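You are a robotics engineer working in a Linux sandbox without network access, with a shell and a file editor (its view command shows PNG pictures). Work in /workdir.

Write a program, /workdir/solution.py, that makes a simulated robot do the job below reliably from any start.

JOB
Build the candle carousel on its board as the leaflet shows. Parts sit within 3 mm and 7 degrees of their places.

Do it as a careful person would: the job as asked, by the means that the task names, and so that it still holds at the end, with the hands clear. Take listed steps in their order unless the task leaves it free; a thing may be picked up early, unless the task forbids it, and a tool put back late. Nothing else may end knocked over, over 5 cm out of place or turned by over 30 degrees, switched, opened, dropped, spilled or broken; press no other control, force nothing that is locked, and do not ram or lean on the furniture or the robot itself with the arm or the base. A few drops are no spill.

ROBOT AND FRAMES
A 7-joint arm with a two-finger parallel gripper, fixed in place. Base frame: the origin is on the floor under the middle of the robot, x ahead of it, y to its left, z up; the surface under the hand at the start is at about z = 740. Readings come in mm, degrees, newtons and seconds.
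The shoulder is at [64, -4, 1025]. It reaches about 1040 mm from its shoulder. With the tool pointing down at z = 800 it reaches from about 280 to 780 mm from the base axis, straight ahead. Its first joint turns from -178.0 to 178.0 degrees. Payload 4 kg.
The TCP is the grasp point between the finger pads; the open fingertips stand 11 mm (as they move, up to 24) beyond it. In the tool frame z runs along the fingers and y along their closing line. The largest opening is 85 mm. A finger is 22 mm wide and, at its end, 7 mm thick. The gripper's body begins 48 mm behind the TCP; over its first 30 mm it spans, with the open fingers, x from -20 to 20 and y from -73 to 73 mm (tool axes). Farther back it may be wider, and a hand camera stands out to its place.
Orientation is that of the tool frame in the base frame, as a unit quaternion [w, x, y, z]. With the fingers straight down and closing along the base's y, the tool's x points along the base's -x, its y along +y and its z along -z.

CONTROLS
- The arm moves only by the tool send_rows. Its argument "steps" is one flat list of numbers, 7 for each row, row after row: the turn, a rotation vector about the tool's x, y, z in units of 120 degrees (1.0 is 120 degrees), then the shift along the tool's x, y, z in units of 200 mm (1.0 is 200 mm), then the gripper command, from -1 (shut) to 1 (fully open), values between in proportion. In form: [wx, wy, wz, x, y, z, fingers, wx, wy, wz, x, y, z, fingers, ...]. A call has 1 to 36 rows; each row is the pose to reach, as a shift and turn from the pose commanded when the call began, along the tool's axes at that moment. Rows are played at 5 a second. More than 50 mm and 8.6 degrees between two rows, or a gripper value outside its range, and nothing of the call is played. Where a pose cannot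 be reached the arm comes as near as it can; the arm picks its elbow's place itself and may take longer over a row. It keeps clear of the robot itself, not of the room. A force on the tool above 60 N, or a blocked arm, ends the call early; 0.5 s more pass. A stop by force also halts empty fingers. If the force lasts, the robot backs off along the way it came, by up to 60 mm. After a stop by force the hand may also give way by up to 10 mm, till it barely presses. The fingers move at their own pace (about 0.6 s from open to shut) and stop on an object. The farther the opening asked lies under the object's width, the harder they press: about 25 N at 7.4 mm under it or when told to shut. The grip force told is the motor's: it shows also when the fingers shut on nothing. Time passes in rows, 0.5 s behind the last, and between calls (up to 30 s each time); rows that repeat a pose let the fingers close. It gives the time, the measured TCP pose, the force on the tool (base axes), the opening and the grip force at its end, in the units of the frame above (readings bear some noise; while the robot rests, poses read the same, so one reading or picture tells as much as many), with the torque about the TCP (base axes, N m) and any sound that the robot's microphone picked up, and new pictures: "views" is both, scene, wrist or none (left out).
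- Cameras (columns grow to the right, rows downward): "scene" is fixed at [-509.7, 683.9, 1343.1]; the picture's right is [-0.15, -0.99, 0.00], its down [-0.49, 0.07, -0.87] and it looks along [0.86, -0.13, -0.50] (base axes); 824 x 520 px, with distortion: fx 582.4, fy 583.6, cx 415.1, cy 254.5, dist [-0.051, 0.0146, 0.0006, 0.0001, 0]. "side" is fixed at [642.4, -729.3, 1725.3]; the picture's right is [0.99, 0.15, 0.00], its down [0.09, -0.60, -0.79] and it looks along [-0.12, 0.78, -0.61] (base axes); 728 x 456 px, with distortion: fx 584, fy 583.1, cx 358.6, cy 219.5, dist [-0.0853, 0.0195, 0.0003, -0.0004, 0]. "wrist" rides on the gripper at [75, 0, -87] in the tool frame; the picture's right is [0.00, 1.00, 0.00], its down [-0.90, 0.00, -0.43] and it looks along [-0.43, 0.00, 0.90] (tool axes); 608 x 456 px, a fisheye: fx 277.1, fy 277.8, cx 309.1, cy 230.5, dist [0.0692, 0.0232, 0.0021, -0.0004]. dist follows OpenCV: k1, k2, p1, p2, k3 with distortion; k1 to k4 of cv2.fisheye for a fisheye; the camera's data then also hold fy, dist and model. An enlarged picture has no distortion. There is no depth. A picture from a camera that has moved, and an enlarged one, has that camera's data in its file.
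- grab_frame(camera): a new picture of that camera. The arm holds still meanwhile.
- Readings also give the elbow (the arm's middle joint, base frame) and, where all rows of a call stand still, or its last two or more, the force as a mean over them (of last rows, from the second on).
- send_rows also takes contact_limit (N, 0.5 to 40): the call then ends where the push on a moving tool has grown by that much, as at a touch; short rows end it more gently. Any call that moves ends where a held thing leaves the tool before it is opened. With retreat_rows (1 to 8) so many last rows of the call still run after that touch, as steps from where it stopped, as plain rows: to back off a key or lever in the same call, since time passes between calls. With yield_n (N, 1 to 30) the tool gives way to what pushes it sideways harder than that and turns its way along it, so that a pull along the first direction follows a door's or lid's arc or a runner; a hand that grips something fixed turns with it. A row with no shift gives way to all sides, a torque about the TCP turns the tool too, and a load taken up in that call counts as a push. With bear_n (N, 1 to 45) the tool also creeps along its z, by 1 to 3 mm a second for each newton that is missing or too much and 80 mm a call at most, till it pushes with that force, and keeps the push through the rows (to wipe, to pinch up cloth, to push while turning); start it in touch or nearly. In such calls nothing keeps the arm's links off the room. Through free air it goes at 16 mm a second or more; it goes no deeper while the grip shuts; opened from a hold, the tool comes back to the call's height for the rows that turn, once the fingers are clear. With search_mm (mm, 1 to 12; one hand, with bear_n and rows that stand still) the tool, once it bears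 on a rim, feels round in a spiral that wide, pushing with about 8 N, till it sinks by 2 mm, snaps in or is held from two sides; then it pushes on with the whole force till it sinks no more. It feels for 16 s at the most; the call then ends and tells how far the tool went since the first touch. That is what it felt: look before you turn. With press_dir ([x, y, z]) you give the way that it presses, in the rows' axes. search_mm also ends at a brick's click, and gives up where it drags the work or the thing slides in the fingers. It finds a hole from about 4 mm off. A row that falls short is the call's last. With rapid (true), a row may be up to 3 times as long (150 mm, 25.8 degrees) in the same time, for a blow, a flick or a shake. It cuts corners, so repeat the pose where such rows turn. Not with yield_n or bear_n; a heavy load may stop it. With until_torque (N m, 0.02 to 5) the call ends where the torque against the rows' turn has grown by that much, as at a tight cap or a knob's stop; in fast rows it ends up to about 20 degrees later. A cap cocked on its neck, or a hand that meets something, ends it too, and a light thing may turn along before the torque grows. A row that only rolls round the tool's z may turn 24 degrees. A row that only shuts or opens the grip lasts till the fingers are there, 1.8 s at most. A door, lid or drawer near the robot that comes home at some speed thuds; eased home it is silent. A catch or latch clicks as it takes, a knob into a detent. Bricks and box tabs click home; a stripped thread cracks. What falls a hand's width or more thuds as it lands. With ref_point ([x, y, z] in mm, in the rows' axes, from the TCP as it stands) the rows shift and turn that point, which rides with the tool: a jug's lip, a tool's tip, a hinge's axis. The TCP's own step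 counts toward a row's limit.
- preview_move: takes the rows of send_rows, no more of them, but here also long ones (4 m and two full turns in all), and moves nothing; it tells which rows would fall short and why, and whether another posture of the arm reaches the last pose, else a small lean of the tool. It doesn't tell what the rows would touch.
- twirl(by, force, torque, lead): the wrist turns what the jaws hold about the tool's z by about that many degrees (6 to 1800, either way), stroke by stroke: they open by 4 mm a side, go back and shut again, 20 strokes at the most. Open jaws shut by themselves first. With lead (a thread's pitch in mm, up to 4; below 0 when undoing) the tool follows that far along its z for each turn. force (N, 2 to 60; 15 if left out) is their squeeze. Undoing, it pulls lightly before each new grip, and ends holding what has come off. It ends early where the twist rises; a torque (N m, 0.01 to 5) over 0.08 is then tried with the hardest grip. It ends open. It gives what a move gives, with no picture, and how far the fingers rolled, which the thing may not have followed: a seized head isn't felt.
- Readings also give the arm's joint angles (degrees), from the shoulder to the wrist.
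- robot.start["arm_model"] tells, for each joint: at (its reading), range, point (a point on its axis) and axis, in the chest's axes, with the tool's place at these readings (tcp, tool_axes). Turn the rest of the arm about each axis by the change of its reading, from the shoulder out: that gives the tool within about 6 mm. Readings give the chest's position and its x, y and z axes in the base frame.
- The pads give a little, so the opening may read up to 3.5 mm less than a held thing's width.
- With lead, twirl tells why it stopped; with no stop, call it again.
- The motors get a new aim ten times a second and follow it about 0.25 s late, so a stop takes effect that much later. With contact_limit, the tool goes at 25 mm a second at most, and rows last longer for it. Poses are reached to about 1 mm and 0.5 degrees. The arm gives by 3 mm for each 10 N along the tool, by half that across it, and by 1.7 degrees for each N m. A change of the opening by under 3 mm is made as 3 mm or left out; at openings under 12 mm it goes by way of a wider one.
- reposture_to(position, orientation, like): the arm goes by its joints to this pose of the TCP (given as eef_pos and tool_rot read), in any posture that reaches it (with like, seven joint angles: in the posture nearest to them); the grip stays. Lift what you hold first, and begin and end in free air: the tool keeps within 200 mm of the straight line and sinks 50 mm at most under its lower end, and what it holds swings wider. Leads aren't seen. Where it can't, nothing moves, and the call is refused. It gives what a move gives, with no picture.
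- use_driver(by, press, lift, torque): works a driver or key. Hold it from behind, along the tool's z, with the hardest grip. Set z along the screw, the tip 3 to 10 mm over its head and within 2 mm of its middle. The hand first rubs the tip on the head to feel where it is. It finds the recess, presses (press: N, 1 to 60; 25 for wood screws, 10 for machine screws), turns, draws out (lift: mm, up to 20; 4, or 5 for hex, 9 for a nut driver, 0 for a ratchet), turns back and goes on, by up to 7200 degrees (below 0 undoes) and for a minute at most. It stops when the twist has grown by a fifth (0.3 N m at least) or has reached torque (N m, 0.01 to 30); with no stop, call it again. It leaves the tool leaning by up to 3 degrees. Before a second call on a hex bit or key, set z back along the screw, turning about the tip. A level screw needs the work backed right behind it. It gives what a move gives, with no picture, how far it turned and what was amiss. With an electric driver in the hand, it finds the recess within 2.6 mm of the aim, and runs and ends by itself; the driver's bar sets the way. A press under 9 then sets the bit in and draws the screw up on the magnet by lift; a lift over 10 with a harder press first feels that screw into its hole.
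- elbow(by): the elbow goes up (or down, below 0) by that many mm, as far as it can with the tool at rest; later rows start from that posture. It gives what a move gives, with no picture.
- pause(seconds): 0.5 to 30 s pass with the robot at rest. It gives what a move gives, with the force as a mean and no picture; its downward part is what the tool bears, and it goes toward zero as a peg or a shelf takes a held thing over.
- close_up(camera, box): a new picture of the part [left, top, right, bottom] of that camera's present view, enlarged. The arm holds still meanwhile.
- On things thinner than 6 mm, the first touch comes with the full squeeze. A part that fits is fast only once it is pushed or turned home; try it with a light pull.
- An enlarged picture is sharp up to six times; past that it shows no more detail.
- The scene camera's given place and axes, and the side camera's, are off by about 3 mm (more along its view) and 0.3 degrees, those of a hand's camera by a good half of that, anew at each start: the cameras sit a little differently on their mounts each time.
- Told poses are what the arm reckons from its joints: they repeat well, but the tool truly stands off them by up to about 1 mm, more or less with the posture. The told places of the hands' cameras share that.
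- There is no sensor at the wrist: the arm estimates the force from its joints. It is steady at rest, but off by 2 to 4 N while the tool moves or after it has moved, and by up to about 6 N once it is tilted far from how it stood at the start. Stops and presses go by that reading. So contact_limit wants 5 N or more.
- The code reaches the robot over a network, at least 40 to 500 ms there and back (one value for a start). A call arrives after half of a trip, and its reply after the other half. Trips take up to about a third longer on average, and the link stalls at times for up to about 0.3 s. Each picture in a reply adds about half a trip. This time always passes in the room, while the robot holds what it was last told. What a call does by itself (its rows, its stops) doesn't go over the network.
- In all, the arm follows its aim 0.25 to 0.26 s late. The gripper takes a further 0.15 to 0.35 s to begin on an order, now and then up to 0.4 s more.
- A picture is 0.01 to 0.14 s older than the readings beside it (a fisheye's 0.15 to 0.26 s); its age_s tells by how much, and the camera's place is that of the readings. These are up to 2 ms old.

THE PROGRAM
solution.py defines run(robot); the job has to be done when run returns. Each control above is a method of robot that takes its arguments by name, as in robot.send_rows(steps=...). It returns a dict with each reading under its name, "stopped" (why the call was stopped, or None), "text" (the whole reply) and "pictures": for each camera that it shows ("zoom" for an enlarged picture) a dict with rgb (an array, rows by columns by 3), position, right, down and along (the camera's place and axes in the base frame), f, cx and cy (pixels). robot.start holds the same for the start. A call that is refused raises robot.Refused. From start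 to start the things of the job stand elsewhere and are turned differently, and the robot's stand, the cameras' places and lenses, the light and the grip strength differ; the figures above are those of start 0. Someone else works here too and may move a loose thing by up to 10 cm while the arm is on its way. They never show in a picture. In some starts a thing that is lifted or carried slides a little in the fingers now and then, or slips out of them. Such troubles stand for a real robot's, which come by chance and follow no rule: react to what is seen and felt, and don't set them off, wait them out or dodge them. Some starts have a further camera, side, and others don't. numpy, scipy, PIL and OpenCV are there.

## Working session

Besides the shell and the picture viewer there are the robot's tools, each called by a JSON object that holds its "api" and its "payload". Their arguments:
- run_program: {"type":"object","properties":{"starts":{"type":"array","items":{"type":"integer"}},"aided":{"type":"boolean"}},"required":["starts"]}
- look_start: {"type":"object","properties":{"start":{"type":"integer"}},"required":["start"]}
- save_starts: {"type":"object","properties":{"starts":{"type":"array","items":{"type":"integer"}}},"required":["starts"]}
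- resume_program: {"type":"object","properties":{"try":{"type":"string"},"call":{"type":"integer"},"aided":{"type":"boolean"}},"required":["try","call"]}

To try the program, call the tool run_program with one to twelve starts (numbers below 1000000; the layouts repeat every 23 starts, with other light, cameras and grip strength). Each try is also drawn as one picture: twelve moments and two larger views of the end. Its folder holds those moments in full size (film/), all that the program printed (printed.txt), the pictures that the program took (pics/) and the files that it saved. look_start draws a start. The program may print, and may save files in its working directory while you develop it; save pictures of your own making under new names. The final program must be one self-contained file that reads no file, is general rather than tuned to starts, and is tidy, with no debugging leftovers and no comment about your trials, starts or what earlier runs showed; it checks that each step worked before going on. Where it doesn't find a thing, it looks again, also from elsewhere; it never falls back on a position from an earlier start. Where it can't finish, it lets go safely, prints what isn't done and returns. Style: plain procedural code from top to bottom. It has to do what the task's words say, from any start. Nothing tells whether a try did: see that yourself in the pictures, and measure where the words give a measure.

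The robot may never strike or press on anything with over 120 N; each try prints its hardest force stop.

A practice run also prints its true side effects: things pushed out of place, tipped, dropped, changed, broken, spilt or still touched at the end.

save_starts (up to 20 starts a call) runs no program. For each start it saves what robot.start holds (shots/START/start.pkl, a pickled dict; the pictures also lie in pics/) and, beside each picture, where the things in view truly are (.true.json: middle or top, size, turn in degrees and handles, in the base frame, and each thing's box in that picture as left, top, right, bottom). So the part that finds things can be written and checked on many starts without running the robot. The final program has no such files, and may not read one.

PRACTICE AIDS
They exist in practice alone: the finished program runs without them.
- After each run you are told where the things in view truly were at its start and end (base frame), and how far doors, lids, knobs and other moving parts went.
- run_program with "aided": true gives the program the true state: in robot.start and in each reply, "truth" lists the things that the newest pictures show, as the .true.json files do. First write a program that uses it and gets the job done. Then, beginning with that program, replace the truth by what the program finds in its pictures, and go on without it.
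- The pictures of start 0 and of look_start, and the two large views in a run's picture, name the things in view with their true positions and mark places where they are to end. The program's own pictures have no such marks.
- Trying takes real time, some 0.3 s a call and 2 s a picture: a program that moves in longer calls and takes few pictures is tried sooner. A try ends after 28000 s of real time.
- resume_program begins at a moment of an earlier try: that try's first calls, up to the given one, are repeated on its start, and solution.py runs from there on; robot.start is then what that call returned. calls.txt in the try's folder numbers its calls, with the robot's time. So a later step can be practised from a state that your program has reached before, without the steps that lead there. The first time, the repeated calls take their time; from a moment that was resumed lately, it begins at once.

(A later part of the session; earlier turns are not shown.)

View /workdir/v/s.png

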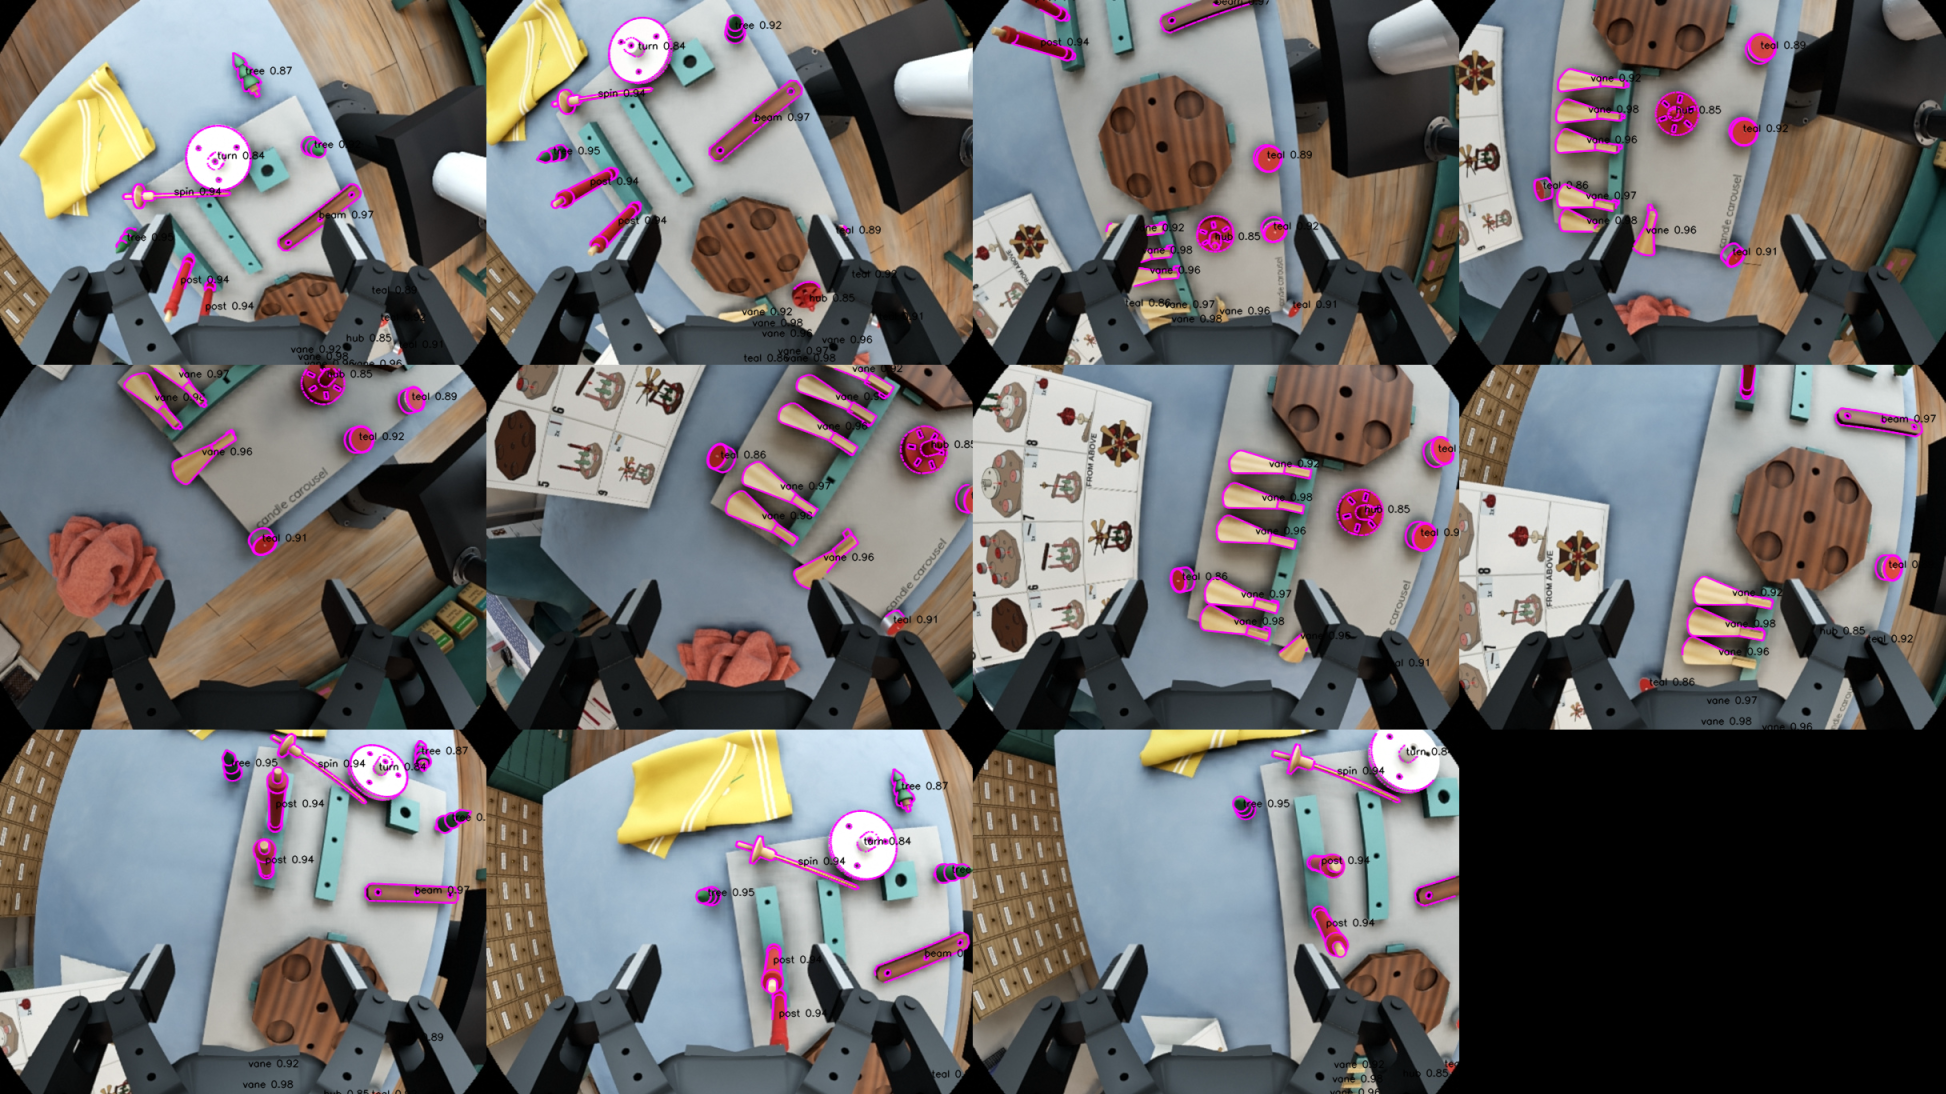

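```bash
cd /workdir && wc -l src/*.py dev/*.py && cat build.py
```

```text
    87 src/a_math.py
   125 src/b_shape.py
   129 src/c_parts.py
   439 src/d_vision.py
   118 src/e_arm.py
   309 src/f_plan.py
   210 src/g_look.py
   377 src/h_act.py
    41 dev/cap1.py
    54 dev/cap2.py
    14 dev/dbg.py
     6 dev/ds.py
    14 dev/f1.py
    46 dev/f2.py
    38 dev/f3.py
    28 dev/f4.py
    21 dev/lib.py
    12 dev/ls2.py
    12 dev/m_rec.py
    23 dev/m_tea.py
    92 dev/shapefit.py
    29 dev/show.py
    11 dev/state.py
    23 dev/t_det.py
    41 dev/t_plan.py
    20 dev/t_wb.py
     7 dev/t_why.py
    18 dev/why.py
  2344 total
import glob,sys
src=''.join(open(f).read() for f in sorted(glob.glob('/workdir/src/*.py')))
if 'final' in sys.argv: src=''.join(l for l in src.splitlines(True) if not l.rstrip().endswith('# DBG'))
else: src+='\n\n'+open('/workdir/dev/dbg.py').read()
open(sys.argv[2] if len(sys.argv)>2 else '/workdir/solution.py','w').write(src); compile(src,'s','exec'); print(len(src.splitlines()),'lines')
```

```bash
cd /workdir && cat src/a_math.py src/b_shape.py src/c_parts.py
```

```text
"""Builds the candle carousel: finds each part by fitting its shape to the hand camera's pictures,
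plans a clear grip, measures the part in the fingers, sets it in by feel and checks the result."""
import itertools

import cv2
import numpy as np
from scipy import ndimage
from scipy.spatial import ConvexHull, cKDTree
from scipy.spatial.transform import Rotation

cv2.setNumThreads(1)
UP = np.array([0.0, 0.0, 1.0])


# ---------------------------------------------------------------- poses (4 x 4, mm and degrees)

def unit(v):
    v = np.asarray(v, float)
    return v / (np.linalg.norm(v, axis=-1, keepdims=True) + 1e-12)


def pose(R=np.eye(3), p=(0, 0, 0)):
    T = np.eye(4)
    T[:3, :3], T[:3, 3] = R, p
    return T


def shift(x, y, z):
    return pose(p=(x, y, z))


def spin(vector):
    """Rotation matrix of a rotation vector in radians."""
    return cv2.Rodrigues(np.asarray(vector, float).reshape(3, 1))[0]


def turn(axis, degrees):
    return pose(spin(np.eye(3)["xyz".index(axis)] * np.radians(degrees)))


def rotvec(R):
    return Rotation.from_matrix(R).as_rotvec()


def inverse(T):
    return pose(T[:3, :3].T, -T[:3, :3].T @ T[:3, 3])


def apply(T, points):
    return np.asarray(points, float) @ T[:3, :3].T + T[:3, 3]


def moved(T, by):
    T = T.copy()
    T[..., :3, 3] += by
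    return T


def angle(a, b):
    return np.degrees(np.arccos(np.clip(unit(a) @ unit(b), -1, 1)))


def apart(A, B):
    """Distance and angle between two poses."""
    cosine = (np.trace(A[:3, :3].T @ B[:3, :3]) - 1) / 2
    return np.linalg.norm(A[:3, 3] - B[:3, 3]), np.degrees(np.arccos(np.clip(cosine, -1, 1)))


def between(A, B, share):
    R = A[:3, :3] @ spin(rotvec(A[:3, :3].T @ B[:3, :3]) * share)
    return pose(R, A[:3, 3] + (B[:3, 3] - A[:3, 3]) * share)


def swing(a, b):
    """The shortest rotation that takes direction a to direction b."""
    axis = np.cross(unit(a), unit(b))
    if np.linalg.norm(axis) < 1e-6:
        axis = np.cross(a, [0.6, 0.8, 0.013])
    return spin(unit(axis) * np.radians(angle(a, b)))


def heading(v):
    return np.degrees(np.arctan2(v[1], v[0]))


def wrap(degrees, period=360):
    return (degrees + period / 2) % period - period / 2


# ---------------------------------------------------------------- shapes made of convex solids

def circle(radius, z, x=0.0, y=0.0, count=None):
    count = count or (24 if radius < 8 else 48)
    a = np.arange(count) * 2 * np.pi / count
    radius = radius * 2 / (1 + np.cos(np.pi / count))
    return np.c_[x + radius * np.cos(a), y + radius * np.sin(a), np.full(count, float(z))]


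def lathe(*profile):
    """Corner points of a turned convex piece, from its (radius, height) pairs."""
    count = 24 if max(r for r, _ in profile) < 8 else 48
    return np.vstack([circle(r, z, count=count) for r, z in profile])


def block(x0, x1, y0, y1, z0, z1):
    return np.array([(x, y, z) for x in (x0, x1) for y in (y0, y1) for z in (z0, z1)], float)


def prism(outline, z0, z1):
    return np.array([(x, y, z) for x, y in outline for z in (z0, z1)], float)


def line_points(a, b, spacing):
    count = max(1, int(round(np.linalg.norm(b - a) / spacing)))
    return a + (b - a) * ((np.arange(count) + 0.5) / count)[:, None]


def face_points(corners, spacing):
    """Points spread over a triangle, in rows along its longest side."""
    k = np.argmax([np.linalg.norm(corners[i - 1] - corners[i - 2]) for i in range(3)])
    tip, a, b = corners[k], corners[k - 1], corners[k - 2]
    height = np.linalg.norm(np.cross(tip - a, unit(b - a)))
    rows = max(1, int(np.ceil(height / spacing)))
    return np.vstack([line_points(a + (tip - a) * s, b + (tip - b) * s, spacing)
                      for s in (np.arange(rows) + 0.3) / rows])


def thinned(points, cell):
    """Indices of one point for each occupied cell of a grid."""
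    return np.unique(np.floor(points / cell + 0.37).astype(int), axis=0, return_index=True)[1]


def make_shape(pieces, marks=(), spacing=1.5):
    """pieces: (paint, corner points) of convex solids. marks: (paint, outline, normal) of flat
    figures on them, such as holes. Gives the solids, their edges and points on the skin."""
    solids, edges, skin = [], [], []
    for index, (paint, points) in enumerate(pieces):
        hull = ConvexHull(points)
        normals = hull.equations[:, :3]
        planes = np.unique(hull.equations.round(4), axis=0)
        solids.append(dict(paint=paint, corners=points[hull.vertices], planes=planes))
        for i, corners in enumerate(hull.simplices):
            for p in face_points(points[corners], 2.0 * spacing / 1.5):
                skin.append([*p, *normals[i], paint, index])
            for k, j in enumerate(hull.neighbors[i]):
                if j > i and normals[i] @ normals[j] < 0.99995:
                    a, b = points[np.delete(corners, k)]
                    along = line_points(a, b, spacing)
                    length = np.linalg.norm(b - a) / len(along)
                    edges += [[*p, *unit(b - a), *normals[i], *normals[j], paint, index, length] for p in along]
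    for paint, outline, normal in marks:
        for a, b in zip(outline, np.roll(outline, -1, axis=0)):
            out = unit(np.cross(b - a, normal))
            out *= np.sign(out @ (a - outline.mean(0)))
            along = line_points(a, b, spacing * 0.6)
            length = 1.5 * np.linalg.norm(b - a) / len(along)
            edges += [[*p, *unit(b - a), *normal, *out, paint, -1, length] for p in along]
    skin, edges = np.array(skin), np.array(edges)
    bare = np.ones(len(skin), bool)
    for index, s in enumerate(solids):
        bare &= (skin[:, 7] == index) | (depth_outside(s, skin[:, :3] + 0.2 * skin[:, 3:6]) > 0)
    skin = skin[bare]
    skin = skin[thinned(skin[:, :3], 2.0 * spacing / 1.5)]
    corners = np.vstack([s["corners"] for s in solids])
    middle = (corners.min(0) + corners.max(0)) / 2
    return dict(solids=solids, edges=edges, skin=skin, corners=corners, middle=middle,
                radius=np.linalg.norm(corners - middle, axis=1).max(),
                cloud=np.vstack([skin[:, :3], corners[thinned(corners, 1.5)]]))


def depth_outside(solid, points):
    return (points @ solid["planes"][:, :3].T + solid["planes"][:, 3]).max(1)


def ray_entry(solid, eye, rays):
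    """Share of each ray from the eye at which it enters the solid; infinite where it misses."""
    planes = solid["planes"]
    rate = rays @ planes[:, :3].T
    with np.errstate(divide="ignore", invalid="ignore"):
        share = -(planes[:, :3] @ eye + planes[:, 3]) / rate
    enter = np.where(rate < 0, share, -np.inf).max(1)
    leave = np.where(rate > 0, share, np.inf).min(1)
    return np.where((enter < leave) & (leave > 0), enter, np.inf)


def outline_points(shape, eye, most):
    """Edge points seen from the eye (shape's frame): rows of place, outward direction, paint and
    a flag that tells whether more of the same paint lies behind them."""
    e = shape["edges"]
    sight = eye - e[:, :3]
    first = np.einsum("ij,ij->i", sight, e[:, 6:9])
    second = np.einsum("ij,ij->i", sight, e[:, 9:12])
    mark = e[:, 13] < 0
    e = e[np.where(mark, first > 0.45 * np.linalg.norm(eye - shape["middle"]), first * second < 0)]
    if not len(e):
        return np.zeros((0, 8))
    run = np.cumsum(e[:, 14])
    e = e[np.unique(np.searchsorted(run, np.linspace(0, run[-1], 2 * most, endpoint=False)))]
    mark = e[:, 13] < 0
    sight = eye - e[:, :3]
    out = unit(np.cross(e[:, 3:6], sight))
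    side = np.where(mark[:, None], e[:, 9:12], e[:, 6:9] + e[:, 9:12])
    out *= np.sign(np.einsum("ij,ij->i", out, side))[:, None]
    rays = 0.25 * out * ~mark[:, None] - sight
    slack = np.where(mark, 5.0, 0.3) / np.linalg.norm(sight, axis=1)
    hidden, inner = np.zeros(len(e), bool), np.zeros(len(e), bool)
    for index, s in enumerate(shape["solids"]):
        share = np.where(e[:, 13] == index, np.inf, ray_entry(s, eye, rays))
        hidden |= share < 1 - slack
        inner |= np.isfinite(share) & (e[:, 12] == s["paint"]) & ~mark
    rows = np.c_[e[:, :3], out, e[:, 12], inner][~hidden]
    return rows[np.linspace(0, len(rows) - 1, most).astype(int)] if len(rows) > most else rows


# ---------------------------------------------------------------- the kit and the hand

RED, GREEN, WOOD, BROWN, TEAL, BLUE, METAL, WHITE, HOLE = range(9)
PAINTS = np.array([  # hue from, to, fading over; least saturation; least chroma
    [-6, 7, 4, 0.45, 0.08], [100, 162, 12, 0.30, 0.05], [31, 53, 5, 0.15, 0.22], [10, 26, 6, 0.18, 0.06],
    [170, 197, 8, 0.18, 0.08], [203, 222, 6, 0.12, 0.05]] + 3 * [[0, 0, 1, 1, 1]], np.float32)
BOARD = (380.0, 164.0)
BOARD_TOP, TABLE_TOP = -18.0, -30.0
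RACKS = [(150, 320, 101, 131, 4), (150, 320, 19, 45, -6), (278, 328, -97, -47, -2), (-372, -105, 24, 46, -2),
         (95, 104, -13, 13, -8), (-104, -95, -13, 13, -8), (-13, 13, 95, 104, -8), (-13, 13, -104, -95, -8)]
X_AXIS, Y_AXIS = np.eye(3)[:2]
S = {}


def hole(radius, z, x=0.0, y=0.0, side=1):
    return HOLE, circle(radius, z, x, y), side * UP


def tip_reach(width):
    """How far the fingertips stand beyond the TCP at this opening."""
    return np.sqrt(57.15 ** 2 - (width / 2 - 4.9) ** 2) - 32.5


def hand_boxes(width):
    """Boxes (x, y, z ranges) round the half of the hand on the tool's +y; the camera comes last."""
    h, t = width / 2, tip_reach(width)
    return np.array([
        (-11, 11, h, h + 7, t - 38, t), (-7.5, 7.5, h, h + 13.5, t - 38, t - 5),
        (-15, 15, h, h + 17, t - 58, t - 37), (-15, 15, h + 10, h + 32, t - 62, t - 43),
        (-20, 20, h, 52 + 0.27 * width, -50, t - 50), (-20, 20, 0, 62 + 0.15 * width, -100, -48),
        (-39, 39, 0, 43, -170, -98), (-48, 48, 0, 48, -350, -170), (-55, -29, 0, 18, -121, -82),
        (35, 79, 0, 46, -168, -134), (38, 98, 0, 18, -125, -82)], float)


def resting_turns(kind):
    """Rotations in which the part lies steady on a flat top."""
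    corners = kind["shape"]["corners"] - kind["weight"]
    found = [UP] if kind["name"] == "tree" else []
    for up in -unit(np.unique(ConvexHull(corners).equations[:, :3].round(4), axis=0)):
        near = circle(0.1, 1, count=24) @ swing(UP, up).T
        if kind["round"]:
            up = np.array([np.hypot(up[0], up[1]), 0, up[2]])
            near = np.array([turn("y", a)[:3, :3] @ up for a in (-5, 5)])
        heights = -(unit(np.vstack([up, near])) @ corners.T).min(1)
        if heights.argmin() == 0 and all(angle(up, twin[:3, :3] @ other) > 12 for other in found for twin in kind["twins"]):
            found.append(up)
    return [pose(swing(up, UP)) for up in found]


def patch(width, axis, x=(0, 0), y=(0, 0), z=(0, 0), cost=0.0):
    """A place to grip: the points where the pads touch, seen along the closing axis."""
    points = np.stack(np.meshgrid(*[np.linspace(a, b, int(b - a) + 1) for a, b in (x, y, z)]), -1)
    return dict(width=width, axis=axis, points=points.reshape(-1, 3), cost=cost)


def describe(name, paint, pieces, marks=(), twins=1, weight=(0, 0, 0), **more):
    """twins: in how many turns about its z the part looks the same; 0 for any."""
    kind = dict(name=name, paint=paint, shape=make_shape(pieces, marks), round=twins not in (1, 2), count=twins,
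                twins=[turn("z", 360 * k / max(twins, 1)) for k in range(max(twins, 1))],
                weight=np.array(weight, float), outlines={}, turns={}, **more)
    cloud = kind["shape"]["cloud"]
    kind["cloud"] = cloud[thinned(cloud, 3.0)]
    if name == "beam":
        kind["twins"] += [T @ shift(0, 0, 11) @ turn("x", 180) for T in kind["twins"]]
    kind["rests"] = resting_turns(kind) if "holds" in more else [np.eye(4)]
    S["kinds"][name] = kind
    return kind


def describe_kit():
    """Shapes of the parts. number: how many the kit has. sink: how deep a part goes into its seat.
    ups: which way is up in the part as it commonly lies. The base's origin is the middle of its top."""
    S["kinds"] = {}
    corner = 94.8 / np.cos(np.pi / 8)
    octagon = [(corner * np.cos(a), corner * np.sin(a)) for a in np.radians(22.5 + 45 * np.arange(8))]
    describe("base", BROWN, [(BROWN, prism(octagon, -18, 0))],
             [hole(8.35, -1), hole(5.2, -1, 66), hole(5.2, -1, -66)]
             + [(METAL, circle(19.6, -1, x, y), UP) for x in (-50, 50) for y in (-50, 50)], 2, ups=[UP])
    describe("racks", TEAL, [(TEAL, block(*r[:4], BOARD_TOP, r[4])) for r in RACKS])

    slot = np.array([(16, -2.55, 14.2), (26, -2.55, 14.2), (26, 2.55, 14.2), (16, 2.55, 14.2)])
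    describe("hub", RED, [(RED, lathe((29.7, 0), (29.7, 16))), (RED, lathe((9, 16), (9, 35.5), (3.2, 39))),
                          (RED, lathe((3.2, 39), (5.7, 45), (0.8, 52)))],
             [(HOLE, apply(turn("z", a), slot), UP) for a in range(0, 360, 60)], 6, (0, 0, 10),
             holds=[patch(18, Y_AXIS, z=(19, 35.5)), patch(59.4, Y_AXIS, z=(1, 15), cost=1.5)],
             number=1, sink=26, ups=[UP])
    describe("post", RED, [(WOOD, lathe((4.2, 0), (5, 1), (5, 13))), (RED, lathe((8.9, 13), (8.9, 21.5), (7.2, 25))),
                           (RED, lathe((7.2, 25), (7.9, 30), (7.9, 111), (7.2, 116))),
                           (RED, lathe((7.2, 116), (8.9, 119.5), (8.9, 128))),
                           (WOOD, lathe((4, 128), (4, 140.8), (3.2, 142)))], twins=0, weight=(0, 0, 70),
             holds=[patch(17.8, Y_AXIS, z=(119.5, 128)), patch(15.8, Y_AXIS, z=(80, 102), cost=0.3)],
             number=2, sink=13, ups=[X_AXIS])
    skin = describe("tealight", RED, [(METAL, lathe((18.9, 0), (18.9, 18)))], [(RED, circle(18.2, 17.9), UP)],
                    0, (0, 0, 9), holds=[patch(37.8, Y_AXIS, z=(0, 18))], number=4, sink=6, ups=[UP])["shape"]["skin"]
    skin[skin[:, 5] > 0.9, 6] = RED
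    describe("tree", GREEN, [(WOOD, lathe((2.2, 0), (3, 0.8), (3, 8))), (WOOD, lathe((7, 8), (7, 16))),
                             (GREEN, lathe((13.35, 16), (13.35, 21.2), (7.5, 33.7))),
                             (GREEN, lathe((11.3, 33.7), (11.3, 39.3), (5.2, 51.4))),
                             (GREEN, lathe((8.8, 51.4), (8.8, 58.1), (0.7, 74)))], twins=0, weight=(0, 0, 34),
             holds=[patch(22.6, Y_AXIS, z=(33.7, 39.3)), patch(26.7, Y_AXIS, z=(16, 21.2), cost=0.3)],
             number=3, sink=8, ups=[UP, X_AXIS])
    describe("turntable", WHITE, [(WOOD, lathe((7, 0), (8, 1), (8, 14.6))), (WHITE, lathe((45.7, 14.6), (45.7, 25))),
                                  (WHITE, lathe((10, 25), (10, 47)))],
             [hole(3.2, 24.1, *(turn("z", a)[:2, 0] * 30.8)) for a in (0, 120, 240)]
             + [hole(3.1, 45.2), (WHITE, circle(45.7, 25), UP)], 3, (0, 0, 20),
             holds=[patch(20, Y_AXIS, z=(28, 46)), patch(16, Y_AXIS, z=(1, 12), cost=1.5),
                    patch(10.4, UP, x=(30, 44), y=(-7, 7), z=(19.8, 19.8), cost=2.5)],
             number=1, sink=10, ups=[UP])
    outline = [(a * x, b * y) for a in (1, -1) for b in (1, -1) for x, y in ((81.7, 6), (75.7, 12))]
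    describe("beam", BROWN, [(BROWN, prism(outline, 0, 11))],
             [hole(r, 5.5 + side * z, x, side=side) for side in (1, -1)
              for r, z, x in ((4.5, 4, 66), (4.5, 4, -66), (3.35, 4.5, 0))], 2, (0, 0, 5.5),
             holds=[patch(24, Y_AXIS, x=(x - 9, x + 9), z=(1, 10), cost=abs(x) / 40) for x in (0, -20, 20, -40, 40)]
             + [patch(11, UP, x=(-9, 9), y=(-11, 11), z=(5.5, 5.5), cost=1.5)], number=1, sink=14, ups=[UP])
    describe("spindle", WOOD, [(WOOD, lathe((1.25, 0), (2.75, 3), (2.75, 120))),
                               (WOOD, lathe((5, 120), (7.5, 124), (7.5, 138))),
                               (WOOD, lathe((7.5, 138), (19, 144), (19, 148))),
                               (WOOD, lathe((4, 148), (4, 172.5), (3.1, 174)))], twins=0, weight=(0, 0, 95),
             holds=[patch(8, Y_AXIS, z=(153, 172))]
             + [patch(5.5, Y_AXIS, z=(z - 10, z + 10), cost=(130 - z) / 60) for z in (100, 75, 50, 25)],
             number=1, sink=114, ups=[X_AXIS])
    half = [(22, 5.55), (89.5, 19.8), (93, 19.3), (96.7, 16.4), (100.5, 8.1), (102.2, 0)]
    blade = apply(shift(0, 0, 5.9) @ turn("x", 30), prism(half + [(x, -y) for x, y in half[:-1]], -0.9, 0.9))
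    peg = np.vstack([block(-4.5, 4.5, -2.3, 2.3, -13, 0), block(-3.8, 3.8, -1.6, 1.6, -14, -13)])
    describe("vane", WOOD, [(WOOD, block(-5, 28, -4.9, 4.9, 0, 12)), (WOOD, peg), (WOOD, blade)], weight=(38, 0, 5),
             holds=[patch(9.8, Y_AXIS, x=(-1, 17), z=(1, 11)), patch(12, UP, x=(10, 27), y=(-4, 4), z=(6, 6), cost=0.5)],
             number=6, sink=14, ups=[(0.1, -0.97, 0.2), (-0.13, -0.64, 0.76), (0, 0.52, 0.85)])
```

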